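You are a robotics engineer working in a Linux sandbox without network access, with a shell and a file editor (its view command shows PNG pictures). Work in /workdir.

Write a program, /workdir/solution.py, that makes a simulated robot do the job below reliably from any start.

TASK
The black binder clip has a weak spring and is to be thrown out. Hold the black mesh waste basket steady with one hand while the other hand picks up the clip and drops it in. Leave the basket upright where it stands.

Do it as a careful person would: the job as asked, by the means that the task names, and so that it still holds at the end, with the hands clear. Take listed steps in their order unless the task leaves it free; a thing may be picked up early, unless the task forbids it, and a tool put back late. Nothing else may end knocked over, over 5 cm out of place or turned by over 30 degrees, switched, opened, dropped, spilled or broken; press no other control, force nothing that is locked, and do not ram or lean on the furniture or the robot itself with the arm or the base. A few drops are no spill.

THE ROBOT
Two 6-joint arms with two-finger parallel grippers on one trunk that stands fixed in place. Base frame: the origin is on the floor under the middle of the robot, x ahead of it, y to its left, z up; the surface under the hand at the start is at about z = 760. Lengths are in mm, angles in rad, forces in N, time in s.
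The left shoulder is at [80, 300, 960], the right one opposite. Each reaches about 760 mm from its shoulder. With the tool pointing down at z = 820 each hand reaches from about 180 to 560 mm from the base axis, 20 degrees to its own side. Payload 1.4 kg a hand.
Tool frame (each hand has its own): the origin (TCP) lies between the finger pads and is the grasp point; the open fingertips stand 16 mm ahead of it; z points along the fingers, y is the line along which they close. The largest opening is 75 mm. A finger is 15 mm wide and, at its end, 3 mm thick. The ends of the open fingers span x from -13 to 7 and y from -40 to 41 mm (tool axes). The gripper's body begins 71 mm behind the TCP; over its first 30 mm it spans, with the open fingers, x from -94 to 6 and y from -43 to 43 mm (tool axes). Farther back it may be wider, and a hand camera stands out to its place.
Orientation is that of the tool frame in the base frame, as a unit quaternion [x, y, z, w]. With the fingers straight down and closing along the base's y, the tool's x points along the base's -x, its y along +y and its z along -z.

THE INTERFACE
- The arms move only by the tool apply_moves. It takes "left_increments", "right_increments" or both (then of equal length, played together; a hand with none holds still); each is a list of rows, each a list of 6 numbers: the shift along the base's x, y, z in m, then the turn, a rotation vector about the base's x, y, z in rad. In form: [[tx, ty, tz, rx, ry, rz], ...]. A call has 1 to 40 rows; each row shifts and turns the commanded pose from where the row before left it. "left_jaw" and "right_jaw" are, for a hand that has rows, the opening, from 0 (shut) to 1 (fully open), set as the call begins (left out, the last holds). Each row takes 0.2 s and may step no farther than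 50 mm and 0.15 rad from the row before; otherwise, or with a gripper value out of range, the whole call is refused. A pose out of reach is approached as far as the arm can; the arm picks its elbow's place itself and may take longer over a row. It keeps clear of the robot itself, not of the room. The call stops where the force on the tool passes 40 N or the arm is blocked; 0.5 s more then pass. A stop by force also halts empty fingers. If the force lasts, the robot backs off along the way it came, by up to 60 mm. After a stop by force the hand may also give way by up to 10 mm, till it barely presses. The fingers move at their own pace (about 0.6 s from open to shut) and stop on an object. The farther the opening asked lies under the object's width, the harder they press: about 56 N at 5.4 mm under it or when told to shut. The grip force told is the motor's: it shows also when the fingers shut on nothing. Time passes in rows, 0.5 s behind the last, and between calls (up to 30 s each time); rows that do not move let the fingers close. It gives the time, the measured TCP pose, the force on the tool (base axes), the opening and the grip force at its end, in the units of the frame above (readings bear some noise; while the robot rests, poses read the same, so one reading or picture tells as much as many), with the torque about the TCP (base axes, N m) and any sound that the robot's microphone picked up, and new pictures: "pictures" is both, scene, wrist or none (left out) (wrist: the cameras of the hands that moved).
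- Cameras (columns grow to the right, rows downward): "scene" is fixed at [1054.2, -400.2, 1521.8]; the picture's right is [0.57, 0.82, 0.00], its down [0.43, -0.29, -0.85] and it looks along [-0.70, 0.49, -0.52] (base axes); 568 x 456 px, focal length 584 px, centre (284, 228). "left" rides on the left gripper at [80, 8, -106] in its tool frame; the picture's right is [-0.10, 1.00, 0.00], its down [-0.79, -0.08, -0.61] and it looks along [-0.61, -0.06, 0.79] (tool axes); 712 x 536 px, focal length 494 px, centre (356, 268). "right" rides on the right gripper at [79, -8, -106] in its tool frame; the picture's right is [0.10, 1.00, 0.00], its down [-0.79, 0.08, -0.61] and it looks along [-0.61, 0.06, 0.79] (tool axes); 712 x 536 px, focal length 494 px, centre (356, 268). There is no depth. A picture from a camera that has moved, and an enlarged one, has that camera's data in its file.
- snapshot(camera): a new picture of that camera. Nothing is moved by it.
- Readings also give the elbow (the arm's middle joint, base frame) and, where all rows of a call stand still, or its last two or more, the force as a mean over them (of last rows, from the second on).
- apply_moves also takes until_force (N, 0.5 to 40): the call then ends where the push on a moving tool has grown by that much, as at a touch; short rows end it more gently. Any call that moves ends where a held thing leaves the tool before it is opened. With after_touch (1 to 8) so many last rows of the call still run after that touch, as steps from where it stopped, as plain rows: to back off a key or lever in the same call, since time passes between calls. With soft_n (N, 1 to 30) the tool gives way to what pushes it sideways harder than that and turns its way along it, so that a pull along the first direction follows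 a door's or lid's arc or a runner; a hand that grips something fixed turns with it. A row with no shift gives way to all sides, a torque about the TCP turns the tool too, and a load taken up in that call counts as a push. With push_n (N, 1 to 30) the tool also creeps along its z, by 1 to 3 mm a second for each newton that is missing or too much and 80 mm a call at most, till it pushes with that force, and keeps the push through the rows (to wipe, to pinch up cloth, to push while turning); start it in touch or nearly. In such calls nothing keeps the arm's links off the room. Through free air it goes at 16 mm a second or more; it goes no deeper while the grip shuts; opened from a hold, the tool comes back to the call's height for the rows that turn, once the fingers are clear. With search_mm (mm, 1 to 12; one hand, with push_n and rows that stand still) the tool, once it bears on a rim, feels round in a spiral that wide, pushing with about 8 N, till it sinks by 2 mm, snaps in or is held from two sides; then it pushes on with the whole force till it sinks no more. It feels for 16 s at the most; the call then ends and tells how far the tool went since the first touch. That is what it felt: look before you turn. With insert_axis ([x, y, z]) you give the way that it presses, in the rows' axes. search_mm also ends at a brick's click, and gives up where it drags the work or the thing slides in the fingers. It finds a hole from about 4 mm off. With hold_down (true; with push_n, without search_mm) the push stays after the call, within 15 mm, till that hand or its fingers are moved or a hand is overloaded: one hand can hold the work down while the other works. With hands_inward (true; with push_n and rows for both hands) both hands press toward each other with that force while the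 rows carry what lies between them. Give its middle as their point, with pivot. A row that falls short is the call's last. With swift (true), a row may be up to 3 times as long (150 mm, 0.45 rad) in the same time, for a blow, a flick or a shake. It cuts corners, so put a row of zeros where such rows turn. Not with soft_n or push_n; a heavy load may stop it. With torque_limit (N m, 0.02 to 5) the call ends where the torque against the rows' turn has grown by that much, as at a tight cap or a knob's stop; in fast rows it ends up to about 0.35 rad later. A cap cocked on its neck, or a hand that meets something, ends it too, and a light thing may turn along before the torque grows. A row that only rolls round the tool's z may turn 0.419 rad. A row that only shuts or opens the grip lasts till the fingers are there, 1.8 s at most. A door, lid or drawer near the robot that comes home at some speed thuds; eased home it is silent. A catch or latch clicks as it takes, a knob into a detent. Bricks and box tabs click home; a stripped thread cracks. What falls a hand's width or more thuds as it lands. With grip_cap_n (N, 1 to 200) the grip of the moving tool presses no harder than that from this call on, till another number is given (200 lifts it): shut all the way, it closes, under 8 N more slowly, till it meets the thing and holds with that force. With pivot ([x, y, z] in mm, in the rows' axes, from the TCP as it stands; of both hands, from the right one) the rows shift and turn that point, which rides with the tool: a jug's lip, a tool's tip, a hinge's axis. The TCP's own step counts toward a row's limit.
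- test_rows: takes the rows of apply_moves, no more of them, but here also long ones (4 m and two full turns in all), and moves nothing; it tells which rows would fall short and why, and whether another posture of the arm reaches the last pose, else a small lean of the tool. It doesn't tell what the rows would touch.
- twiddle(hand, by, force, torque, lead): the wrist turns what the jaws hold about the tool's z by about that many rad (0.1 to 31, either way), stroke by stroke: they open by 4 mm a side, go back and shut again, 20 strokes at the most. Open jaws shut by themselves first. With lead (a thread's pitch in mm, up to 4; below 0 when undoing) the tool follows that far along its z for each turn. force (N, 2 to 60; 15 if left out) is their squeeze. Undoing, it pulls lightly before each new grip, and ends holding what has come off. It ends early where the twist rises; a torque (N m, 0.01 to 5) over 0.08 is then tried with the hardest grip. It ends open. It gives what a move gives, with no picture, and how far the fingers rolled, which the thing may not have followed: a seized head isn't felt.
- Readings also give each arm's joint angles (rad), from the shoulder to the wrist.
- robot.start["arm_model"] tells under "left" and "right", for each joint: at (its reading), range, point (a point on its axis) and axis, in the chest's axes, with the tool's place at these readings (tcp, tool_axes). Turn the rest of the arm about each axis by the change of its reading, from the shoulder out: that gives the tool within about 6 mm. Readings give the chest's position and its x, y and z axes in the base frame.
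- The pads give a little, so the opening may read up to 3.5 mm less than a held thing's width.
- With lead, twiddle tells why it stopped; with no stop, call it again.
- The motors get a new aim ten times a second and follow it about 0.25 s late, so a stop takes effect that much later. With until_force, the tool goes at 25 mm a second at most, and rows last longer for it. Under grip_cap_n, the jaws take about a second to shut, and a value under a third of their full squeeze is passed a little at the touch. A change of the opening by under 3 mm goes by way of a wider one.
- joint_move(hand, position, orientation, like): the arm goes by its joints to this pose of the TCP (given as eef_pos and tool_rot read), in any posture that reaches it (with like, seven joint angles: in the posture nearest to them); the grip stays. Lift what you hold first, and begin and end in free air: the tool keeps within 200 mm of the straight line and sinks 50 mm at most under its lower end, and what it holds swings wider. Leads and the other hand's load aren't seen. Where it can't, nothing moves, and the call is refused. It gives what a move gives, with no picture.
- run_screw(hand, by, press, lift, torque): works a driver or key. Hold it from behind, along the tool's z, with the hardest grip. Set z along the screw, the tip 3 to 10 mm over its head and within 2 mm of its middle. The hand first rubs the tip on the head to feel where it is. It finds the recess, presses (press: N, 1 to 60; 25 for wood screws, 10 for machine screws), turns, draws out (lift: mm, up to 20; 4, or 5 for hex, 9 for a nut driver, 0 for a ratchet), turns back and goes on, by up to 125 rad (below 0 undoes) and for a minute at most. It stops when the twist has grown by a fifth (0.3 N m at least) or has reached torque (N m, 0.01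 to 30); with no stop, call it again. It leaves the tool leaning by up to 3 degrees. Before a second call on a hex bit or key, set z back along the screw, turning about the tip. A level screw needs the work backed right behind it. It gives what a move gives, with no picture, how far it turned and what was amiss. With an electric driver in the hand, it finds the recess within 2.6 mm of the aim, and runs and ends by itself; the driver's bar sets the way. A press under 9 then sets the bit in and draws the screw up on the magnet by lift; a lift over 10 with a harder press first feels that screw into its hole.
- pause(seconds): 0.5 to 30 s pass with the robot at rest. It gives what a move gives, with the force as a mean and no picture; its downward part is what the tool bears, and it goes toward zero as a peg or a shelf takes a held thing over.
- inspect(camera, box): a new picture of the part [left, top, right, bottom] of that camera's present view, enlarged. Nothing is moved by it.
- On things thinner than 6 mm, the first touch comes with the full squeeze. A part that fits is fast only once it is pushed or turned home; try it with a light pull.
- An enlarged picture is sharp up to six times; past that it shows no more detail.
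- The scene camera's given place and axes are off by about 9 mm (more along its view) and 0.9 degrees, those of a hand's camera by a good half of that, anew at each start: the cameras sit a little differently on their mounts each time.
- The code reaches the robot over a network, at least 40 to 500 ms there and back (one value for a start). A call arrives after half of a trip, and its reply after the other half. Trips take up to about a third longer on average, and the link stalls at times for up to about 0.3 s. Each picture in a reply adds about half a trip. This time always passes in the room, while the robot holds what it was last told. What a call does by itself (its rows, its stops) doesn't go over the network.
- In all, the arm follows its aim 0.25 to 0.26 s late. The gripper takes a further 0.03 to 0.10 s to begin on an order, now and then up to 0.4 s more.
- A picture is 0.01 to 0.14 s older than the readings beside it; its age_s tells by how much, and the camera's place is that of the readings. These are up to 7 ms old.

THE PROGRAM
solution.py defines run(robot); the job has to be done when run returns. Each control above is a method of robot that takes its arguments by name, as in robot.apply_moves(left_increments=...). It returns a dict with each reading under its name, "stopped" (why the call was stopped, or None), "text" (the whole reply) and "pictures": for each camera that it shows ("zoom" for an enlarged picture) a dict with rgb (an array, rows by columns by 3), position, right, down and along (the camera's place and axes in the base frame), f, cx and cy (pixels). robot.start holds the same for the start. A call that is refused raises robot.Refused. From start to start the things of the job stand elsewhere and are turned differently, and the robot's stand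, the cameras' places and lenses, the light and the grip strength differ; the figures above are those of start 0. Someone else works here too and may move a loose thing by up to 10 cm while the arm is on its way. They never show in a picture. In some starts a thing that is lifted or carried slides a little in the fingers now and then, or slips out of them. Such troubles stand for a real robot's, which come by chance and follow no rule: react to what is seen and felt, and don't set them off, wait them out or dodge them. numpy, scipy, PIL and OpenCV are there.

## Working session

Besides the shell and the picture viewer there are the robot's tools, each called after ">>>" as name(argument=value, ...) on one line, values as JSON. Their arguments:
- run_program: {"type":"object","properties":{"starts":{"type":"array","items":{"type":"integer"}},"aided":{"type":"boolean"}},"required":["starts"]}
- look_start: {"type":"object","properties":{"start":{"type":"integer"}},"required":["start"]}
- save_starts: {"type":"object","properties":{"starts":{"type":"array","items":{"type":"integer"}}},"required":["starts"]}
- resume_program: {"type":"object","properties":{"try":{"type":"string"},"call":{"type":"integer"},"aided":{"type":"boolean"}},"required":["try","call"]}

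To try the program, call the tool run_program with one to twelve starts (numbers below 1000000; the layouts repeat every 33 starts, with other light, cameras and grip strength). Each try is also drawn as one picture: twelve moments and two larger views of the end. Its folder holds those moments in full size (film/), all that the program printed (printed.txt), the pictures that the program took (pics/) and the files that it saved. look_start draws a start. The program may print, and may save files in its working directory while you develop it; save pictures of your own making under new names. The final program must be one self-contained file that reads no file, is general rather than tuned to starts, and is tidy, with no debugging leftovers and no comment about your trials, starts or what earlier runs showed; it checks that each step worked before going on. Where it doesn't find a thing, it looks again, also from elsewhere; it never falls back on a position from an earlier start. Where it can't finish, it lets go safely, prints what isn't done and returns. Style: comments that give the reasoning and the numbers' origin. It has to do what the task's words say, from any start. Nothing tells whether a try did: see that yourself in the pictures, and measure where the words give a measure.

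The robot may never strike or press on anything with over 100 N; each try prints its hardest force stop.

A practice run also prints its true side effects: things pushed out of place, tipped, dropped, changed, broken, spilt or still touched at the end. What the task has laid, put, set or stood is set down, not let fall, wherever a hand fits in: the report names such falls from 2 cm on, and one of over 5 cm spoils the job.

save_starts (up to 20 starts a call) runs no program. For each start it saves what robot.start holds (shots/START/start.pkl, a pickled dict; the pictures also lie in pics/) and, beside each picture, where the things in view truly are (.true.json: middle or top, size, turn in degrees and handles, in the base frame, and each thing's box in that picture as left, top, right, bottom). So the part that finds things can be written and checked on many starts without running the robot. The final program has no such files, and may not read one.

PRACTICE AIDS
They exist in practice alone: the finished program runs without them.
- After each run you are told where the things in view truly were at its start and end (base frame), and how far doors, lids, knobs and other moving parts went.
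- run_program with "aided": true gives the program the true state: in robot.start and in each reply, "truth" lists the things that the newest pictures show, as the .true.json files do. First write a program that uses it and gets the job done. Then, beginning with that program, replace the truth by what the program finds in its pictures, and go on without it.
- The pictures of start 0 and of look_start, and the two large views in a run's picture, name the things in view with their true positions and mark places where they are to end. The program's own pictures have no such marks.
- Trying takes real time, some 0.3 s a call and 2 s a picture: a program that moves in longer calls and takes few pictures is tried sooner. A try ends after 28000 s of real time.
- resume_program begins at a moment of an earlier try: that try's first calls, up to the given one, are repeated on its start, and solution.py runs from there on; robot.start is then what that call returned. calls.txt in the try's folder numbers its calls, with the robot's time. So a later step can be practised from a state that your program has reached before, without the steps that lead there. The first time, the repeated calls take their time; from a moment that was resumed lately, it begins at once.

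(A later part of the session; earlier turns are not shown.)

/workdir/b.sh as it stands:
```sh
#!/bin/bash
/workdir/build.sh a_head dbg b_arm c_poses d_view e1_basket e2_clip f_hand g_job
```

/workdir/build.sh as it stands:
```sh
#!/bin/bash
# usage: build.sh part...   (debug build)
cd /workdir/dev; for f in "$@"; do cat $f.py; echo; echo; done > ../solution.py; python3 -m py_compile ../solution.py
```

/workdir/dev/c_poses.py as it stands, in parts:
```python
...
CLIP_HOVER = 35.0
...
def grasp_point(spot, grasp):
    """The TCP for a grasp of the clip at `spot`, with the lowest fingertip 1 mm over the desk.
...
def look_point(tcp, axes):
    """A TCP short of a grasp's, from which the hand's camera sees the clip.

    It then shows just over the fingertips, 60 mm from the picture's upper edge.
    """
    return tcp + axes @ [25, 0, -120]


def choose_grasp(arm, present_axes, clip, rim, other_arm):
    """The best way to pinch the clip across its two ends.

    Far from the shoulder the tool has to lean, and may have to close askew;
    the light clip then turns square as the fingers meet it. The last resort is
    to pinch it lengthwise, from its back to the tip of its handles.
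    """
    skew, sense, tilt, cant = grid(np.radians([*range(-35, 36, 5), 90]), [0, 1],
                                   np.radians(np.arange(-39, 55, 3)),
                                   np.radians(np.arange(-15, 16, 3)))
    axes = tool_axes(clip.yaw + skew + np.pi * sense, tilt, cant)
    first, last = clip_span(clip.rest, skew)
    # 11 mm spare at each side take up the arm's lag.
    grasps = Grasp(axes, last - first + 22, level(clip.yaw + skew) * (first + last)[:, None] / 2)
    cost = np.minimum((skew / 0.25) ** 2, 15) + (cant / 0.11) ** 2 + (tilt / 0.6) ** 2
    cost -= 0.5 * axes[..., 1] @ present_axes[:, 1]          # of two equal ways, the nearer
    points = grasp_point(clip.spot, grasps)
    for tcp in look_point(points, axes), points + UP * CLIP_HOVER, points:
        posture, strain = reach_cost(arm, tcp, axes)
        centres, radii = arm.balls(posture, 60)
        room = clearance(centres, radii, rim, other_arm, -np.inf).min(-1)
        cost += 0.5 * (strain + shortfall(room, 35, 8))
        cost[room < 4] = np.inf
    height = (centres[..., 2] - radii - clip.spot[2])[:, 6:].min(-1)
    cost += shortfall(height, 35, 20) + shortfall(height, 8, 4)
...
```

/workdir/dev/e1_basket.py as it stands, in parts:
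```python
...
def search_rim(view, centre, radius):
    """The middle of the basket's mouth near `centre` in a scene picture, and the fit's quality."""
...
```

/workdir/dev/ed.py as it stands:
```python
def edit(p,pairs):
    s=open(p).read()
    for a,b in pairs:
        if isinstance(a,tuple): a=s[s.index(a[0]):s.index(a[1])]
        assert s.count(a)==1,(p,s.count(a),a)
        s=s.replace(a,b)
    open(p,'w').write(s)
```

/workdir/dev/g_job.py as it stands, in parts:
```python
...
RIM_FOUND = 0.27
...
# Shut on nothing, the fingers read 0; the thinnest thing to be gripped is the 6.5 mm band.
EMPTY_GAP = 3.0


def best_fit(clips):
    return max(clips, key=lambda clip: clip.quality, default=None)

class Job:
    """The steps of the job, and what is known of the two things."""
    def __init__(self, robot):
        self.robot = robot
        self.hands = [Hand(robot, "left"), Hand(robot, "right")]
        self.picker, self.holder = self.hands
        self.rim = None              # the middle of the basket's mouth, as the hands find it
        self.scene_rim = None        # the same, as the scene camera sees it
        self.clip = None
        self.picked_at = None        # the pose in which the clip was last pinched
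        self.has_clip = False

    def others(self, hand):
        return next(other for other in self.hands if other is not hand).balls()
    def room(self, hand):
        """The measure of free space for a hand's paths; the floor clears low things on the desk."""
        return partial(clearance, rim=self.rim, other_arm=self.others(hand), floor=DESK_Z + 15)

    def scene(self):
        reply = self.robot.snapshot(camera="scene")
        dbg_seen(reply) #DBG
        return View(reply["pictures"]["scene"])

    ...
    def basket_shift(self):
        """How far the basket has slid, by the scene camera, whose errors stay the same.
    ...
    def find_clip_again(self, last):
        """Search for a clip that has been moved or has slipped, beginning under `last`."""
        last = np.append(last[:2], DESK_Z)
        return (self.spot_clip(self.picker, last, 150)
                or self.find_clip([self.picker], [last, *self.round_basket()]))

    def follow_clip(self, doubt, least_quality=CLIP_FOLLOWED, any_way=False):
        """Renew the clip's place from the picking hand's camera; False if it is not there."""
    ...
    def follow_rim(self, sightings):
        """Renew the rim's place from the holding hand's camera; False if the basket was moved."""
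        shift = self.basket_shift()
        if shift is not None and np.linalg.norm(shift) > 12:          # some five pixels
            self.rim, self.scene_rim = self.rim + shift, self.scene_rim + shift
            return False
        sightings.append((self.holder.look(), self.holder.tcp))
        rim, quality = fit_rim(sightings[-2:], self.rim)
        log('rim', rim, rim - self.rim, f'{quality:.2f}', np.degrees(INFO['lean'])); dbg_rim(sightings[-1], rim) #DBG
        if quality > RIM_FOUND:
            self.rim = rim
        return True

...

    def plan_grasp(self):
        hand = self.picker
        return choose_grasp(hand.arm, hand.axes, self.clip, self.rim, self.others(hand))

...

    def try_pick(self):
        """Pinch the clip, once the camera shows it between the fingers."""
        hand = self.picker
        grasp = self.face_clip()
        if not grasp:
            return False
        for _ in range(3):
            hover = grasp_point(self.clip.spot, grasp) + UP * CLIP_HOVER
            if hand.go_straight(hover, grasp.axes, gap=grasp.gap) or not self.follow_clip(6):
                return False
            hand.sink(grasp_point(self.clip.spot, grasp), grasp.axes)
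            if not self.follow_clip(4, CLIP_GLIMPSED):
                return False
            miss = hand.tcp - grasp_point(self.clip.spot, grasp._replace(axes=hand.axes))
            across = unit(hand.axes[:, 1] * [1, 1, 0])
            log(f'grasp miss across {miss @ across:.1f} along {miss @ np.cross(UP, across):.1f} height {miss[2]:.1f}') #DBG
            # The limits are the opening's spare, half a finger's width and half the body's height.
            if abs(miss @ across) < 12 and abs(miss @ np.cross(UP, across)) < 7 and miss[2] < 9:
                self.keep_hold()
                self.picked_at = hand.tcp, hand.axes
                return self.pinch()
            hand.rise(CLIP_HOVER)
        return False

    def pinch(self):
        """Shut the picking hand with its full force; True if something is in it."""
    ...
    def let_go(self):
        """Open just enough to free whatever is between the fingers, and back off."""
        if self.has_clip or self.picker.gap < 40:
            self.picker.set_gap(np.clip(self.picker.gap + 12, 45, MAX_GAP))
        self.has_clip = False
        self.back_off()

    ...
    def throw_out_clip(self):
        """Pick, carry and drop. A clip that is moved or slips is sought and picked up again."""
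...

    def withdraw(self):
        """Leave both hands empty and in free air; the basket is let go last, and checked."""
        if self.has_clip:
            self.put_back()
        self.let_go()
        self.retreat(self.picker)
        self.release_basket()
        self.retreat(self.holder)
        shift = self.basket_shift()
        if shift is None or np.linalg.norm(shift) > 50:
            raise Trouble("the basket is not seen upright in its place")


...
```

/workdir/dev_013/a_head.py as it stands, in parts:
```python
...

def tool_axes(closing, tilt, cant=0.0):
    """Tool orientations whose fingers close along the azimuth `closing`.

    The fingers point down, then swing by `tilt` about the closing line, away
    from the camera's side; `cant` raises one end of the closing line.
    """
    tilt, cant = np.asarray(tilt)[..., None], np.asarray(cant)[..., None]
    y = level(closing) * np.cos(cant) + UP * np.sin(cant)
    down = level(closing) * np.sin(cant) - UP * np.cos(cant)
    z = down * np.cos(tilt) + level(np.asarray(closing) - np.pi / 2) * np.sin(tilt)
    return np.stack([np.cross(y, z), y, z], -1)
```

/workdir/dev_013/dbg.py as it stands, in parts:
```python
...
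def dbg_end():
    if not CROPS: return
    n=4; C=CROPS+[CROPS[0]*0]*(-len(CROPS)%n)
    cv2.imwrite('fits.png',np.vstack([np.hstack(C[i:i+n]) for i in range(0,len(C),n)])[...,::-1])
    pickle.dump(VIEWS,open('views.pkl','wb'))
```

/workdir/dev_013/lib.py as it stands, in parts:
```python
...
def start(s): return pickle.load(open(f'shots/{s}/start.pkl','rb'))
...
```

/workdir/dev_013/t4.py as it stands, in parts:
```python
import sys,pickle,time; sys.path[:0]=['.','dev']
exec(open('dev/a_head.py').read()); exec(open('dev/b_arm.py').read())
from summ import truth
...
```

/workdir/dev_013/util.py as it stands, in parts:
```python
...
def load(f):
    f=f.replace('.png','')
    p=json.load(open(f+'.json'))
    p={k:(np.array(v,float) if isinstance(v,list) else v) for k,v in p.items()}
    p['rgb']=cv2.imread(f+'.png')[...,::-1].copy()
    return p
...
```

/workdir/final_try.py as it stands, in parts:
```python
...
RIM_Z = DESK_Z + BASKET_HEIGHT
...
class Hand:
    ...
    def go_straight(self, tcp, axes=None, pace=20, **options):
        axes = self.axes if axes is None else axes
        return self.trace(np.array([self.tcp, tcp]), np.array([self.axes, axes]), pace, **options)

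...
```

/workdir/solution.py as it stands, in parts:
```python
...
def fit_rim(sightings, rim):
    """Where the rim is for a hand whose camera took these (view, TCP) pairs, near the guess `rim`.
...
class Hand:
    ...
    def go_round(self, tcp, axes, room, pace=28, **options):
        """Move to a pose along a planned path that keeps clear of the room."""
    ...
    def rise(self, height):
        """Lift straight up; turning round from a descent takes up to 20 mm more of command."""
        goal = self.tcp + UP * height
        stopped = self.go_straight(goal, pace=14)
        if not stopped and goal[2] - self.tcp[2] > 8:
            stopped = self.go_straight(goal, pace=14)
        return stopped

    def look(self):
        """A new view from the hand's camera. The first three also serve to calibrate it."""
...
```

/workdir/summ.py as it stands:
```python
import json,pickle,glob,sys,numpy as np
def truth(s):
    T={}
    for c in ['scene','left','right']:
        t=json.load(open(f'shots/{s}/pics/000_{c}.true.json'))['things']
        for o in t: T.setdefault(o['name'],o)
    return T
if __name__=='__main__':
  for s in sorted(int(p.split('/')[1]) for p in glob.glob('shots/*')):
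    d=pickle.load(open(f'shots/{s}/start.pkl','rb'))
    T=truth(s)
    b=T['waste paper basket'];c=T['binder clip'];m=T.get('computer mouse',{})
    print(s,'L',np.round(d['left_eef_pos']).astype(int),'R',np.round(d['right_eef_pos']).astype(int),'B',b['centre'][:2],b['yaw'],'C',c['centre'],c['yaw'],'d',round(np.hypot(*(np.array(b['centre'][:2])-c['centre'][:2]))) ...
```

```bash
cd /workdir && ls runs/020_start2021/pics | tail -8; cat runs/020_start2021/printed.txt; tail -8 runs/020_start2021/calls.txt; python3 - <<'E'
import glob
from PIL import Image
f=sorted(glob.glob('runs/020_start2021/pics/*scene.png'))
a,b=Image.open(f[0]),Image.open(f[-1])
im=Image.new('RGB',(568*2,456)); im.paste(a,(0,0)); im.paste(b,(568,0)); im=im.resize((1700,682),Image.LANCZOS); im.save('t2021.png')
E
```

```text
019_left.json
019_left.png
022_left.json
022_left.png
025_left.json
025_left.png
040_scene.json
040_scene.png
The clip is in the basket.
Not finished cleanly: the basket is not seen upright in its place
24 56.5 s apply_moves
25 57.7 s apply_moves
26 60.3 s apply_moves
27 62.3 s apply_moves
28 64.0 s apply_moves
29 66.4 s apply_moves
30 68.2 s apply_moves
31 68.3 s snapshot
```

View /workdir/t2021.png

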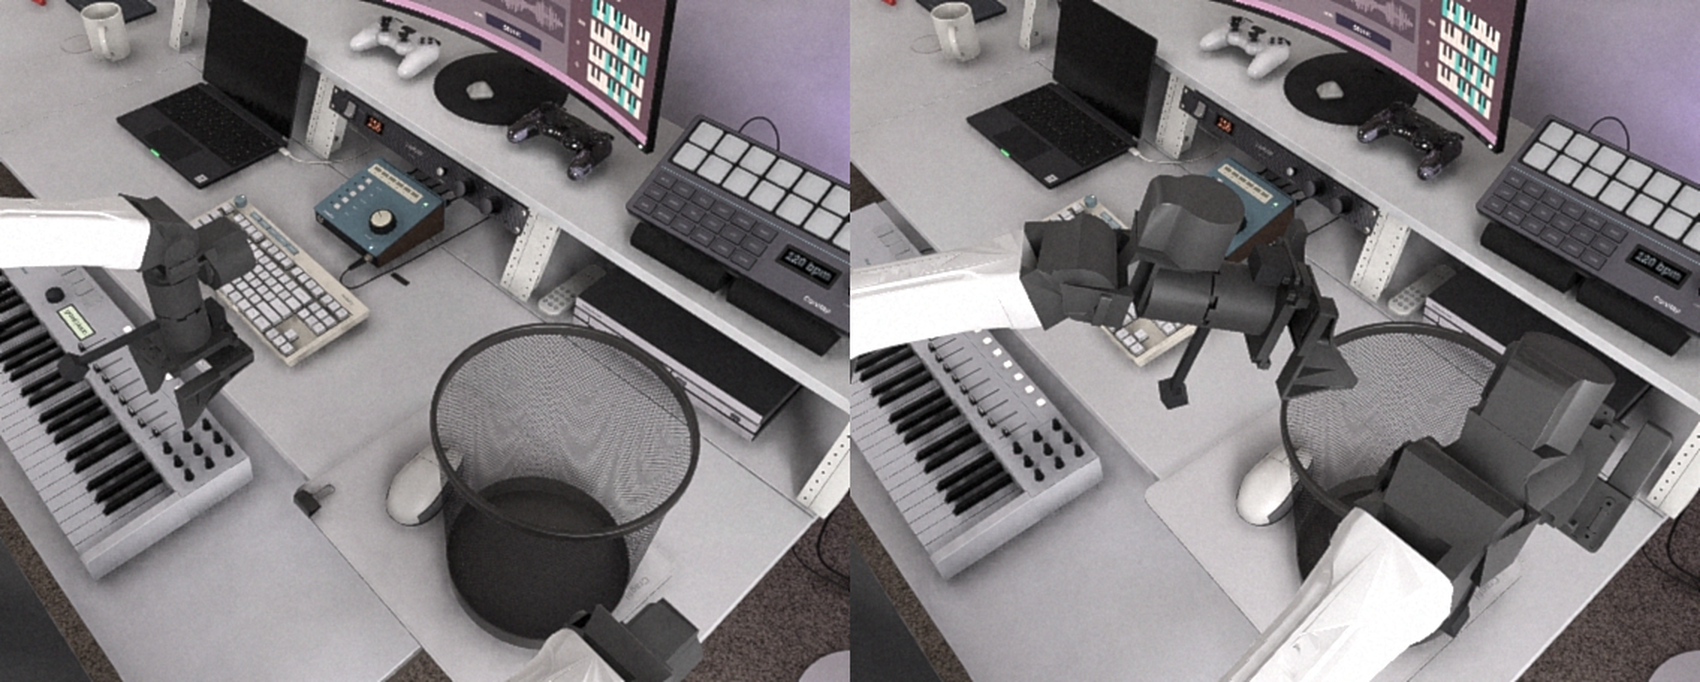

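```bash
cd /workdir && nproc && grep -h "TRUE binder" runs/01[0-7]*/log.txt 2>/dev/null | wc -l; python3 - <<'E'
import sys,glob,re; sys.path[:0]=['.','dev']
from summ import truth
import numpy as np
for s in range(33):
    T=truth(s); m=T.get('computer mouse'); t=T.get('mouse mat')
    if m and t:
        a=np.radians(t['yaw']); d=np.array(m['centre'][:2])-t['centre'][:2]
        print(s,np.round([d@[np.cos(a),np.sin(a)],d@[-np.sin(a),np.cos(a)]]),m['yaw']-t['yaw'])
    elif not t: print(s,'no mat')
# disturbances seen in aided logs
for f in sorted(glob.glob('runs/*/log.txt')):
    L=[l for l in open(f) if 'TRUE binder' in l]
    P=[np.array(eval(re.search(r'\[.*?\]',l).group())) for l in L]
    Y=[l.split(']')[1].split()[0] for l in L]
    s=int(f.split('start')[1].split('/')[0]) 
    try: T=truth(s%33)
    except: continue
    c=np.array(T['binder clip']['centre']); t=T.get('mouse mat')
    for p,y in zip(P,Y):
        if np.linalg.norm(p-c)>20 and abs(p[2]-771)<2 and t:
            a=np.radians(t['yaw']); R=np.array([[np.cos(a),np.sin(a)],[-np.sin(a),np.cos(a)]])
            print(f.split('/')[1],'moved',(p-c)[:2],'%.0f'%np.linalg.norm(p-c),'yaw',T['binder clip']['yaw'],y,'in mat frame',np.round(R@(c[:2]-t['centre'][:2])),np.round(R@(p[:2]-t['centre'][:2]))); break
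E
```

```text
2
41
2 [-93.  -9.] 15.0
3 [-93. -10.] 15.0
4 no mat
5 no mat
6 [-94. -10.] 15.0
7 no mat
8 no mat
10 [-93. -10.] 15.0
11 no mat
12 [-94. -10.] 15.0
14 no mat
15 no mat
16 [-92. -10.] 15.0
17 no mat
18 [-94. -10.] 15.0
19 no mat
21 [-93. -10.] 15.0
22 no mat
23 no mat
24 [-94. -10.] 15.0
26 no mat
28 no mat
29 no mat
31 no mat
011_start2 moved [ 14. -24.] 28 yaw 140.0 136.0 in mat frame [-149. -120.] [-143.  -93.]
012_start20 moved [-24. -18.] 30 yaw -47.0 -48.0 in mat frame [ -97. -119.] [ -67. -122.]
012_start27 moved [ -4. -30.] 30 yaw 161.0 160.0 in mat frame [-160. -125.] [-137. -106.]
012_start9 moved [-60. -67.] 90 yaw -68.0 -76.0 in mat frame [ -98. -122.] [  -9. -114.]
013_start49 moved [-27. -51.] 58 yaw -45.0 -46.0 in mat frame [-154. -122.] [ -99. -103.]
019_start1008 moved [-46. -65.] 80 yaw 114.0 117.0 in mat frame [ -94. -124.] [ -16. -108.]
```

```bash
cd /workdir && cp solution.py good_020.py && cp -r dev dev_020 && cat dev/ed.py && python3 - <<'E'
import sys; sys.path.insert(0,'dev')
from ed import edit
edit('dev/a_head.py',[
('def tool_axes(closing, tilt, cant=0.0):','''def turn_between(axes, other):
    """The angle of the turn that leads from one orientation to another."""
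    return np.arccos(np.clip((np.sum(axes * other, (-2, -1)) - 1) / 2, -1, 1))


def tool_axes(closing, tilt, cant=0.0):'''),
])
edit('dev/c_poses.py',[
('''def choose_grasp(arm, present_axes, clip, rim, other_arm):
    """The best way to pinch the clip across its two ends.
''','''def choose_grasp(arm, clip, rim, other_arm, bias):
    """The best way to pinch the clip across its two ends; `bias` adds a cost by the tool's axes.
'''),
('''    cost = np.minimum((skew / 0.25) ** 2, 15) + (cant / 0.11) ** 2 + (tilt / 0.6) ** 2
    cost -= 0.5 * axes[..., 1] @ present_axes[:, 1]          # of two equal ways, the nearer
''','''    cost = np.minimum((skew / 0.25) ** 2, 15) + (cant / 0.11) ** 2 + (tilt / 0.6) ** 2 + bias(axes)
'''),
])
edit('dev/g_job.py',[
('''EMPTY_GAP = 3.0
''','''EMPTY_GAP = 3.0

# A turn of the hand that can be made up on the straight way in, with the clip still in view.
SMALL_TURN = 0.3
'''),
('''        self.has_clip = False

    def others''','''        self.failed_grasps = []      # the tool's axes wherever it could not get round the clip
        self.has_clip = False

    def others'''),
(('    def plan_grasp(self):','    def try_pick(self):'),'''    def plan_grasp(self, loyalty):
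        """Choose a grasp; one that needs more than a small turn costs `loyalty` more.

        Each pose places the clip some 10 mm differently, so two nearly equal
        ways could otherwise take turns for ever.
        """
        hand = self.picker

        def bias(axes):
            turn = turn_between(axes, hand.axes)
            failures = sum(turn_between(axes, way) < SMALL_TURN for way in self.failed_grasps)
            return 0.3 * turn + loyalty * (turn > SMALL_TURN) + 6 * failures

        return choose_grasp(hand.arm, self.clip, self.rim, self.others(hand), bias)

    def face_clip(self):
        """Bring the hand's camera before the clip. Returns the grasp; None if the clip is gone."""
        hand = self.picker
        grasp = self.plan_grasp(0)
        # The doubt is the scene camera's at first, then that of the hand's own.
        for doubt, loyalty in (15, 5), (8, 20), (8, 80):
            expected = self.clip.spot
            tcp = look_point(grasp_point(expected, grasp), grasp.axes)
            if hand.go_round(tcp, grasp.axes, self.room(hand), gap=grasp.gap):
                return None
            if not self.follow_clip(doubt, any_way=True):
                return None
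            grasp = self.plan_grasp(loyalty)
            near = np.linalg.norm(self.clip.spot - expected) < 35
            if near and turn_between(grasp.axes, hand.axes) <= SMALL_TURN:
                return grasp
        return None

'''),
('''            hand.rise(CLIP_HOVER)
        return False
''','''            hand.rise(CLIP_HOVER)
        self.failed_grasps.append(grasp.axes)         # something may be in a finger's way
        return False
'''),
('''    def withdraw(self):''','''    def basket_stands(self):
        """Whether the basket shows upright in its place. The hands may hide it from afar."""
        shift = self.basket_shift()
        if shift is not None:
            return np.linalg.norm(shift) < 50
        return any(fit_rim([(hand.look(), hand.tcp)], self.rim)[1] > RIM_FOUND
                   for hand in (self.holder, self.picker))

    def withdraw(self):'''),
('''        shift = self.basket_shift()
        if shift is None or np.linalg.norm(shift) > 50:
            raise''','''        if not self.basket_stands():
            raise'''),
])
E
grep -n "def try_pick" -B3 -A3 dev/g_job.py; ./b.sh; cat s2.sh
```

```text
def edit(p,pairs):
    s=open(p).read()
    for a,b in pairs:
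        if isinstance(a,tuple): a=s[s.index(a[0]):s.index(a[1])]
        assert s.count(a)==1,(p,s.count(a),a)
        s=s.replace(a,b)
    open(p,'w').write(s)
240-                return grasp
241-        return None
242-
243:    def try_pick(self):
244-        """Pinch the clip, once the camera shows it between the fingers."""
245-        hand = self.picker
246-        grasp = self.face_clip()
#!/bin/bash
# compact story of the picking part of runs
for d in /workdir/runs/$1*; do echo "== $(basename $d)"; python3 - "$d/log.txt" <<'PY'
import sys,re
o=[]
for l in open(sys.argv[1]):
    l=l.rstrip()
    if 'TRUE binder' in l: o.append('TRUE'+l.split('clip')[1].replace('.0','').replace(', ',' '))
    elif l.startswith('spot'): m=re.search(r'spot (\w+).*(#\d+).*rest (\d) q (\S+)',l); o.append(f'spot {m[1][0]}{m[2]} r{m[3]} {m[4]}')
    elif l.startswith('follow'): m=re.search(r'(#\d+).*yaw (\S+) rest (\d) q (\S+)',l); o.append(f'f{m[1]} y{m[2]} r{m[3]} {m[4]}')
    elif l.startswith('grasp miss'): o.append('miss '+' '.join(l.split()[3::2]))
    elif l.startswith('grasp'): o.append(re.sub(r' +',' ',l.split(']')[0])+'] c'+l.split()[-1])
    elif 'p_n=' in l: o.append(('HOLD ' if 'p_n=15' in l else 'gap ')+re.search(r'gap (\S+)',l)[1])
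    elif 'stopped' in l: o.append('STOP '+l.split('): ')[1][:28]+' z'+re.search(r'-> \[([^]]*)',l)[1].split()[2])
    elif 'guard' in l or 'TEST' in l: o.append(l.strip())
    elif 'heard' in l: o.append('thud')
print('|'.join(o))
PY
done
```

```bash
cd /workdir && python3 - <<'E'
import sys; sys.path.insert(0,'dev')
from ed import edit
edit('dev/g_job.py',[
('(15, 5), (8, 20), (8, 80)','(15, 5), (8, 15), (8, 45)'),
('''            if hand.go_round(tcp, grasp.axes, self.room(hand), gap=grasp.gap):
                return None
''','''            if hand.go_round(tcp, grasp.axes, self.room(hand), gap=grasp.gap):
                self.failed_grasps.append(grasp.axes)
                return None
'''),
('''            if hand.go_straight(hover, grasp.axes, gap=grasp.gap) or not self.follow_clip(6):
                return False
''','''            if hand.go_straight(hover, grasp.axes, gap=grasp.gap):
                break
            if not self.follow_clip(6):
                return False
'''),
('''        self.failed_grasps.append(grasp.axes)         # something may be in a finger's way
''','''        self.failed_grasps.append(grasp.axes)         # something may be in the hand's way
'''),
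('''      # the tool's axes wherever it could not get round the clip''','''      # the tool's axes in grasps that did not get to the clip'''),
])
E
./b.sh && echo built
```

```text
built
```

>>> run_program(starts=[2013,2021])

```text
start 2013: the program ran to its end; ended at 72 s after 32 calls; force stops 0; side effects: none; picture: runs/021_start2013/film.png
truly, at the start (base frame, mm): waste paper basket middle [573.0, -105.0, 908.0], turned -135.0 degrees; binder clip middle [630.0, 152.0, 771.0], turned 142.0 degrees; track nine pan knob middle [598.0, 382.0, 678.0], turned to 135.0 degrees (shut 0.0, open 270.0); track six pan knob middle [621.0, 358.0, 678.0], turned to 135.0 degrees (shut 0.0, open 270.0); top c piano key middle [533.0, 459.0, 645.0], turned to -0.0 degrees (shut 0.0, open 3.0); track three pan knob middle [644.0, 334.0, 678.0], turned to 135.0 degrees (shut 0.0, open 270.0); track five pan knob middle [643.0, 379.0, 678.0], turned to 135.0 degrees (shut 0.0, open 270.0); high b piano key middle [542.0, 480.0, 645.0], turned to -0.0 degrees (shut 0.0, open 3.0); high a sharp piano key middle [575.0, 460.0, 652.0], turned to -0.0 degrees (shut 0.0, open 3.0); track two pan knob middle [666.0, 355.0, 678.0], turned to 135.0 degrees (shut 0.0, open 270.0); high a piano key middle [560.0, 497.0, 645.0], turned to -0.0 degrees (shut 0.0, open 3.0); high g sharp piano key middle [594.0, 478.0, 652.0], turned to -0.0 degrees (shut 0.0, open 3.0); tempo dial middle [702.0, -474.0, 991.0], turned to 135.0 degrees (shut 0.0, open 270.0); track one pan knob middle [688.0, 377.0, 678.0], turned to 135.0 degrees (shut 0.0, open 270.0); mouse mat middle [619.0, -37.0, 761.0], turned -137.0 degrees; high g piano key middle [577.0, 514.0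, 645.0], turned to -0.0 degrees (shut 0.0, open 3.0)
truly, at the end (base frame, mm): waste paper basket middle [580.0, -96.0, 908.0], turned -140.0 degrees; binder clip middle [539.0, -75.0, 775.0], turned 83.0 degrees; tempo dial middle [702.0, -474.0, 991.0], turned to 135.0 degrees (shut 0.0, open 270.0); drum click button middle [777.0, -357.0, 967.0], slid to -0.0 (shut 0.0, open 1.0); drum solo button middle [791.0, -370.0, 979.0], slid to -0.0 (shut 0.0, open 1.0); drum undo button middle [798.0, -334.0, 967.0], slid to -0.0 (shut 0.0, open 1.0); drum kit button middle [812.0, -347.0, 979.0], slid to -0.0 (shut 0.0, open 1.0); drum bass button middle [806.0, -383.0, 990.0], slid to -0.0 (shut 0.0, open 1.0); drum erase button middle [819.0, -311.0, 967.0], slid to -0.0 (shut 0.0, open 1.0); drum drums button middle [827.0, -361.0, 990.0], slid to -0.0 (shut 0.0, open 1.0); drum hold button middle [833.0, -325.0, 979.0], slid to -0.0 (shut 0.0, open 1.0); drum pad seven middle [772.0, -478.0, 1013.0], slid to -0.0 (shut 0.0, open 1.0); drum pad eight middle [745.0, -507.0, 1013.0], slid to -0.0 (shut 0.0, open 1.0); drum pad six middle [799.0, -449.0, 1013.0], slid to -0.0 (shut 0.0, open 1.0); drum stop button middle [840.0, -289.0, 967.0], slid to -0.0 (shut 0.0, open 1.0); drum shift button middle [848.0, -338.0, 990.0], slid to -0.0 (shut 0.0, open 1.0)
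truly, parts that move: track nine pan knob turns from 0 (shut) to 270 (open) degrees: 135 at the start, 135 to 135 on the way, 135 at the end; track six pan knob turns from 0 (shut) to 270 (open) degrees: 135 at the start, 135 to 135 on the way, 135 at the end; top c piano key turns from 0 (shut) to 3 (open) degrees: -0 at the start, -0 to -0 on the way, -0 at the end; track three pan knob turns from 0 (shut) to 270 (open) degrees: 135 at the start, 135 to 135 on the way, 135 at the end; track five pan knob turns from 0 (shut) to 270 (open) degrees: 135 at the start, 135 to 135 on the way, 135 at the end; high b piano key turns from 0 (shut) to 3 (open) degrees: -0 at the start, -0 to -0 on the way, -0 at the end; high a sharp piano key turns from 0 (shut) to 3 (open) degrees: -0 at the start, -0 to -0 on the way, -0 at the end; track two pan knob turns from 0 (shut) to 270 (open) degrees: 135 at the start, 135 to 135 on the way, 135 at the end
The clip is in the basket.

start 2021: the program ran to its end; ended at 76 s after 34 calls; force stops 0; side effects: none; picture: runs/021_start2021/film.png
truly, at the start (base frame, mm): waste paper basket middle [628.0, -110.0, 908.0], turned -90.0 degrees; binder clip middle [488.0, 140.0, 771.0], turned -90.0 degrees; track nine pan knob middle [403.0, 343.0, 678.0], turned to 135.0 degrees (shut 0.0, open 270.0); track six pan knob middle [436.0, 342.0, 678.0], turned to 135.0 degrees (shut 0.0, open 270.0); track eight pan knob middle [404.0, 374.0, 678.0], turned to 135.0 degrees (shut 0.0, open 270.0); track five pan knob middle [437.0, 373.0, 678.0], turned to 135.0 degrees (shut 0.0, open 270.0); track three pan knob middle [469.0, 341.0, 678.0], turned to 135.0 degrees (shut 0.0, open 270.0); track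 two pan knob middle [470.0, 372.0, 678.0], turned to 135.0 degrees (shut 0.0, open 270.0); track seven pan knob middle [404.0, 405.0, 678.0], turned to 135.0 degrees (shut 0.0, open 270.0); track four pan knob middle [437.0, 404.0, 678.0], turned to 135.0 degrees (shut 0.0, open 270.0); track one pan knob middle [470.0, 403.0, 678.0], turned to 135.0 degrees (shut 0.0, open 270.0); keyboard right key middle [605.0, 366.0, 778.0], slid to -0.0 (shut 0.0, open 3.0); keyboard down key middle [606.0, 385.0, 778.0], slid to -0.0 (shut 0.0, open 3.0); volume fader middle [408.0, 443.0, 676.0], slid to 9.0 (shut 0.0, open 40.0); high a sharp piano key middle [331.0, 382.0, 652.0], turned to -0.0 degrees (shut 0.0, open 3.0); keyboard left key middle [607.0, 404.0, 778.0], slid to -0.0 (shut 0.0, open 3.0)
truly, at the end (base frame, mm): waste paper basket middle [619.0, -109.0, 908.0], turned -86.0 degrees; binder clip middle [573.0, -43.0, 783.0], turned -146.0 degrees; right mouse button middle [645.0, 57.0, 788.0], slid to -0.0 (shut 0.0, open 1.0); computer mouse middle [605.0, 64.0, 784.0], turned -77.0 degrees; left mouse button middle [639.0, 83.0, 788.0], slid to -0.0 (shut 0.0, open 1.0); mouse mat middle [612.0, -29.0, 761.0], turned -92.0 degrees
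truly, parts that move: track nine pan knob turns from 0 (shut) to 270 (open) degrees: 135 at the start, 135 to 135 on the way, 135 at the end; track six pan knob turns from 0 (shut) to 270 (open) degrees: 135 at the start, 135 to 135 on the way, 135 at the end; track eight pan knob turns from 0 (shut) to 270 (open) degrees: 135 at the start, 135 to 135 on the way, 135 at the end; track five pan knob turns from 0 (shut) to 270 (open) degrees: 135 at the start, 135 to 135 on the way, 135 at the end; track three pan knob turns from 0 (shut) to 270 (open) degrees: 135 at the start, 135 to 135 on the way, 135 at the end; track two pan knob turns from 0 (shut) to 270 (open) degrees: 135 at the start, 135 to 135 on the way, 135 at the end; track seven pan knob turns from 0 (shut) to 270 (open) degrees: 135 at the start, 135 to 135 on the way, 135 at the end; track four pan knob turns from 0 (shut) to 270 (open) degrees: 135 at the start, 135 to 135 on the way, 135 at the end
The clip is in the basket.
```

```bash
cd /workdir && ./s2.sh 021; grep -h "basket again" runs/021*/log.txt
```

```text
== 021_start2013
spot N#0 r0 0.72|HOLD 13.6|grasp [-15. 30. -9.] c4.2|f#4 y148 r0 0.71|grasp [-30. 33. -9.] c7.6|f#5 y147 r0 0.77|f#6 y149 r0 0.74|miss -4.1 -1.8 -1.1|gap 36.8|gap 36.8|gap 36.8|thud
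== 021_start2021
spot N#0 r0 0.73|HOLD 9.5|grasp [0. 0. 0.] c0.0|f#4 y268 r0 0.80|grasp [0. 0. 0.] c0.0|f#5 y268 r0 0.76|f#6 y267 r0 0.73|miss -0.8 -2.2 -0.2|gap 31.2|gap 31.2|gap 31.2|thud
basket again [-1.1 -1.   0. ] 0.62
basket again [-0.8 -1.8  0. ] 0.60
basket again [-0.1 -2.8  0. ] 0.50
basket again [5.5 8.5 0. ] 0.54
basket again [ 0.1 -5.8  0. ] 0.15
basket again [ 0.8 -2.5  0. ] 0.25
basket again [-0.2 -1.   0. ] 0.47
basket again [-9.2 -0.7  0. ] 0.17
```

```bash
cd /workdir && cat build.sh && python3 - <<'E'
import pickle
s=pickle.load(open('shots/0/start.pkl','rb'))
open('dev/x_resume.py','w').write(f'''
MODEL={s['arm_model']!r}
CHEST={s['chest position']!r}
class Wrap:
    def __init__(s, robot):
        s.r=robot; st=dict(robot.start); st['arm_model']=MODEL; st.setdefault('chest position',CHEST)
        st['pictures']={{n:robot.snapshot(camera=n)['pictures'][n] for n in ('left','right')}}
        s.start=st
    def __getattr__(s,n): return getattr(s.r,n)
def run(robot):
    job=Job(Wrap(robot))
    job.rim=np.array([590,-100,RIM_Z]); job.scene_rim=search_rim(job.scene(),job.rim,100)[0]
    job.let_go()
    job.clip=job.find_clip_again(np.array([650,155,763.]))
    try: job.throw_out_clip(); print('in')
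    except Trouble as t: print(t)
    job.withdraw(); dbg_end()
''')
E
./build.sh a_head dbg b_arm c_poses d_view e1_basket e2_clip f_hand g_job x_resume
```

```text
#!/bin/bash
# usage: build.sh part...   (debug build)
cd /workdir/dev; for f in "$@"; do cat $f.py; echo; echo; done > ../solution.py; python3 -m py_compile ../solution.py
```

>>> resume_program(try="020_start2013", call=20, aided=true)

```text
start 2013: the program ran to its end; ended at 122 s after 41 calls; force stops 0; side effects: none; picture: runs/022_start2013/film.png
truly, at the start (base frame, mm): waste paper basket middle [573.0, -105.0, 908.0], turned -135.0 degrees; binder clip middle [630.0, 152.0, 771.0], turned 142.0 degrees; track nine pan knob middle [598.0, 382.0, 678.0], turned to 135.0 degrees (shut 0.0, open 270.0); track six pan knob middle [621.0, 358.0, 678.0], turned to 135.0 degrees (shut 0.0, open 270.0); top c piano key middle [533.0, 459.0, 645.0], turned to -0.0 degrees (shut 0.0, open 3.0); track three pan knob middle [644.0, 334.0, 678.0], turned to 135.0 degrees (shut 0.0, open 270.0); track five pan knob middle [643.0, 379.0, 678.0], turned to 135.0 degrees (shut 0.0, open 270.0); high b piano key middle [542.0, 480.0, 645.0], turned to -0.0 degrees (shut 0.0, open 3.0); high a sharp piano key middle [575.0, 460.0, 652.0], turned to -0.0 degrees (shut 0.0, open 3.0); track two pan knob middle [666.0, 355.0, 678.0], turned to 135.0 degrees (shut 0.0, open 270.0); high a piano key middle [560.0, 497.0, 645.0], turned to -0.0 degrees (shut 0.0, open 3.0); high g sharp piano key middle [594.0, 478.0, 652.0], turned to -0.0 degrees (shut 0.0, open 3.0); tempo dial middle [702.0, -474.0, 991.0], turned to 135.0 degrees (shut 0.0, open 270.0); track one pan knob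 middle [688.0, 377.0, 678.0], turned to 135.0 degrees (shut 0.0, open 270.0); mouse mat middle [619.0, -37.0, 761.0], turned -137.0 degrees; high g piano key middle [577.0, 514.0, 645.0], turned to -0.0 degrees (shut 0.0, open 3.0)
truly, at the end (base frame, mm): waste paper basket middle [582.0, -95.0, 908.0], turned -142.0 degrees; binder clip middle [568.0, -74.0, 775.0], turned 146.0 degrees; tempo dial middle [702.0, -474.0, 991.0], turned to 135.0 degrees (shut 0.0, open 270.0); drum click button middle [777.0, -357.0, 967.0], slid to -0.0 (shut 0.0, open 1.0); drum solo button middle [791.0, -370.0, 979.0], slid to -0.0 (shut 0.0, open 1.0); drum undo button middle [798.0, -334.0, 967.0], slid to -0.0 (shut 0.0, open 1.0); drum bass button middle [806.0, -383.0, 990.0], slid to -0.0 (shut 0.0, open 1.0); drum pad seven middle [772.0, -478.0, 1013.0], slid to -0.0 (shut 0.0, open 1.0); drum pad eight middle [745.0, -507.0, 1013.0], slid to -0.0 (shut 0.0, open 1.0); drum kit button middle [812.0, -347.0, 979.0], slid to -0.0 (shut 0.0, open 1.0); drum pad six middle [799.0, -449.0, 1013.0], slid to -0.0 (shut 0.0, open 1.0); drum drums button middle [827.0, -361.0, 990.0], slid to -0.0 (shut 0.0, open 1.0); drum erase button middle [819.0, -311.0, 967.0], slid to -0.0 (shut 0.0, open 1.0); drum pad five middle [826.0, -419.0, 1013.0], slid to -0.0 (shut 0.0, open 1.0); drum hold button middle [833.0, -325.0, 979.0], slid to -0.0 (shut 0.0, open 1.0); drum pad controller middle [831.0, -396.0, 992.0], turned -133.0 degrees
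truly, parts that move: track nine pan knob turns from 0 (shut) to 270 (open) degrees: 135 at the start, 135 to 135 on the way, 135 at the end; track six pan knob turns from 0 (shut) to 270 (open) degrees: 135 at the start, 135 to 135 on the way, 135 at the end; top c piano key turns from 0 (shut) to 3 (open) degrees: -0 at the start, -0 to -0 on the way, -0 at the end; track three pan knob turns from 0 (shut) to 270 (open) degrees: 135 at the start, 135 to 135 on the way, 135 at the end; track five pan knob turns from 0 (shut) to 270 (open) degrees: 135 at the start, 135 to 135 on the way, 135 at the end; high b piano key turns from 0 (shut) to 3 (open) degrees: -0 at the start, -0 to -0 on the way, -0 at the end; high a sharp piano key turns from 0 (shut) to 3 (open) degrees: -0 at the start, -0 to -0 on the way, -0 at the end; track two pan knob turns from 0 (shut) to 270 (open) degrees: 135 at the start, 135 to 135 on the way, 135 at the end
in
```

```bash
cd /workdir && ./s2.sh 022; grep -E "TRUE|^grasp" runs/022_start2013/log.txt
```

```text
== 022_start2013
TRUE [612 97 771] 140 0|spot l#0 r0 0.59|spot l#1 r0 0.38|grasp [-35. 27. -15.] c14.1|f#2 y145 r0 0.72|grasp [-35. 27. -15.] c14.3|f#3 y145 r0 0.74|f#4 y145 r0 0.77|miss -4.2 0.9 2.1|gap 0.0|spot l#5 r0 0.70|grasp [90. 45. -3.] c19.0|TRUE [619 81 771] 116 0|f#6 y117 r0 0.56|grasp [90. 45. -3.] c18.1|f#7 y118 r0 0.57|f#8 y115 r0 0.45|miss 0.3 4.2 8.1|gap 51.3|gap 51.3|gap 51.0|thud|TRUE [568 -74 775] 146 0
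  TRUE waste paper basket [580.0, -97.0, 909.0] -140.0 0
  TRUE binder clip [612.0, 97.0, 771.0] 140.0 0
  TRUE computer mouse [681.0, 34.0, 784.0] -122.0 0
grasp [-35.  27. -15.] gap 60 room 34 height 63 spare 22 cost 14.1
grasp [-35.  27. -15.] gap 60 room 31 height 63 spare 27 cost 14.3
  TRUE waste paper basket [580.0, -96.0, 909.0] -140.0 0
  TRUE waste paper basket [580.0, -96.0, 908.0] -141.0 0
  TRUE computer mouse [684.0, 32.0, 784.0] -123.0 0
grasp miss across -4.2 along 0.9 height 2.1
grasp [90. 45. -3.] gap 72 room 30 height 15 spare 31 cost 19.0
  TRUE waste paper basket [582.0, -94.0, 909.0] -142.0 1
  TRUE binder clip [619.0, 81.0, 771.0] 116.0 0
  TRUE computer mouse [686.0, 28.0, 784.0] -121.0 0
grasp [90. 45. -3.] gap 72 room 35 height 15 spare 24 cost 18.1
grasp miss across 0.3 along 4.2 height 8.1
  TRUE waste paper basket [582.0, -95.0, 908.0] -142.0 0
  TRUE binder clip [568.0, -74.0, 775.0] 146.0 0
```

View /workdir/runs/022_start2013/fits.png

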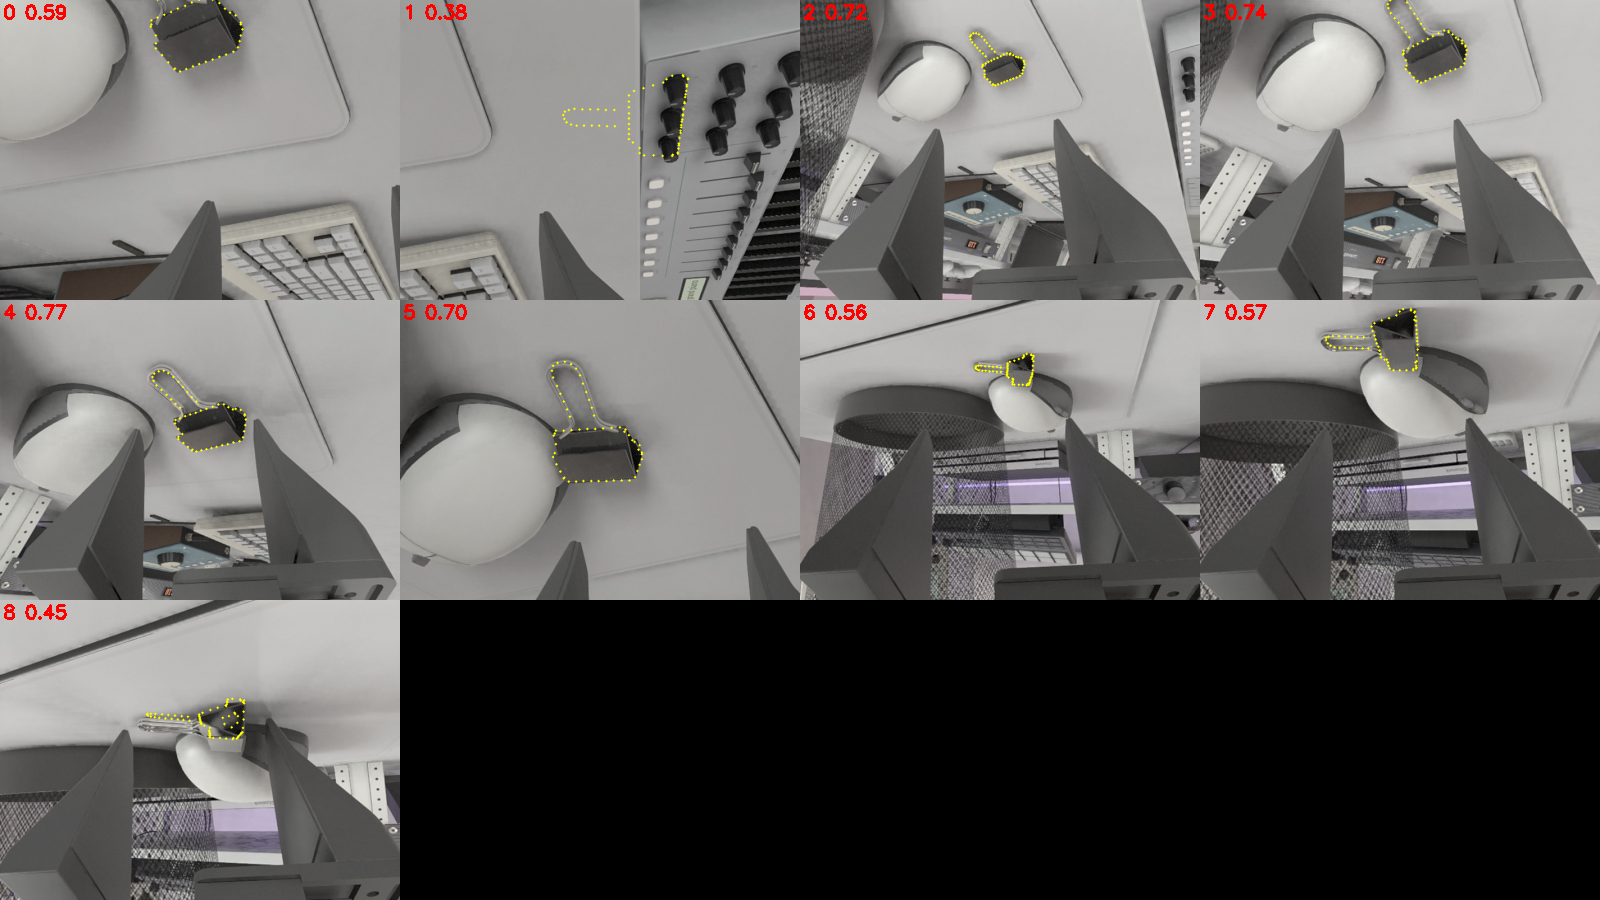

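```bash
cd /workdir && cat > dev/t29.py <<'E'
import glob,re,collections,numpy as np
rows=[]
for f in sorted(glob.glob('runs/*/log.txt')):
    g=m=None
    for l in open(f):
        if l.startswith('grasp ['): g=[float(x) for x in re.search(r'\[(.*?)\]',l)[1].split()]
        elif l.startswith('grasp miss'): m=l.split()[3::2]
        elif 'p_n=200' in l and m and g:
            rows.append((abs(g[0]),abs(g[2]),g[1],m,float(re.search(r'gap (\S+)',l)[1]),f.split('/')[1])); m=None
S=collections.defaultdict(list)
for r in rows: S[(90 if r[0]>60 else 10*int((r[0]+5)//10),3*int(r[1]//3))].append(r)
for k in sorted(S):
    print('skew',k[0],'cant',k[1],'n',len(S[k]),'gaps',[round(r[4]) for r in S[k]] if len(S[k])<14 else ('empty',sum(r[4]<3 for r in S[k])), [ (r[5],r[3]) for r in S[k] if r[4]<3])
E
python3 dev/t29.py
```

```text
skew 0 cant 0 n 21 gaps ('empty', 0) []
skew 0 cant 3 n 3 gaps [31, 31, 31] []
skew 0 cant 6 n 2 gaps [31, 31] []
skew 0 cant 12 n 1 gaps [32] []
skew 10 cant 0 n 1 gaps [32] []
skew 10 cant 3 n 5 gaps [31, 31, 31, 32, 31] []
skew 10 cant 6 n 6 gaps [32, 32, 32, 32, 31, 15] []
skew 10 cant 9 n 3 gaps [31, 31, 32] []
skew 10 cant 12 n 1 gaps [32] []
skew 20 cant 3 n 1 gaps [34] []
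skew 20 cant 9 n 2 gaps [32, 32] []
skew 20 cant 12 n 1 gaps [31] []
skew 30 cant 3 n 1 gaps [33] []
skew 30 cant 9 n 1 gaps [37] []
skew 40 cant 6 n 2 gaps [38, 38] []
skew 40 cant 15 n 1 gaps [0] [('022_start2013', ['-4.2', '0.9', '2.1'])]
skew 90 cant 0 n 3 gaps [52, 51, 51] []
skew 90 cant 3 n 3 gaps [0, 52, 51] [('019_start1008', ['3.7', '-6.5', '3.5'])]
skew 90 cant 9 n 1 gaps [0] [('019_start1019', ['-0.6', '-1.6', '0.7'])]
```

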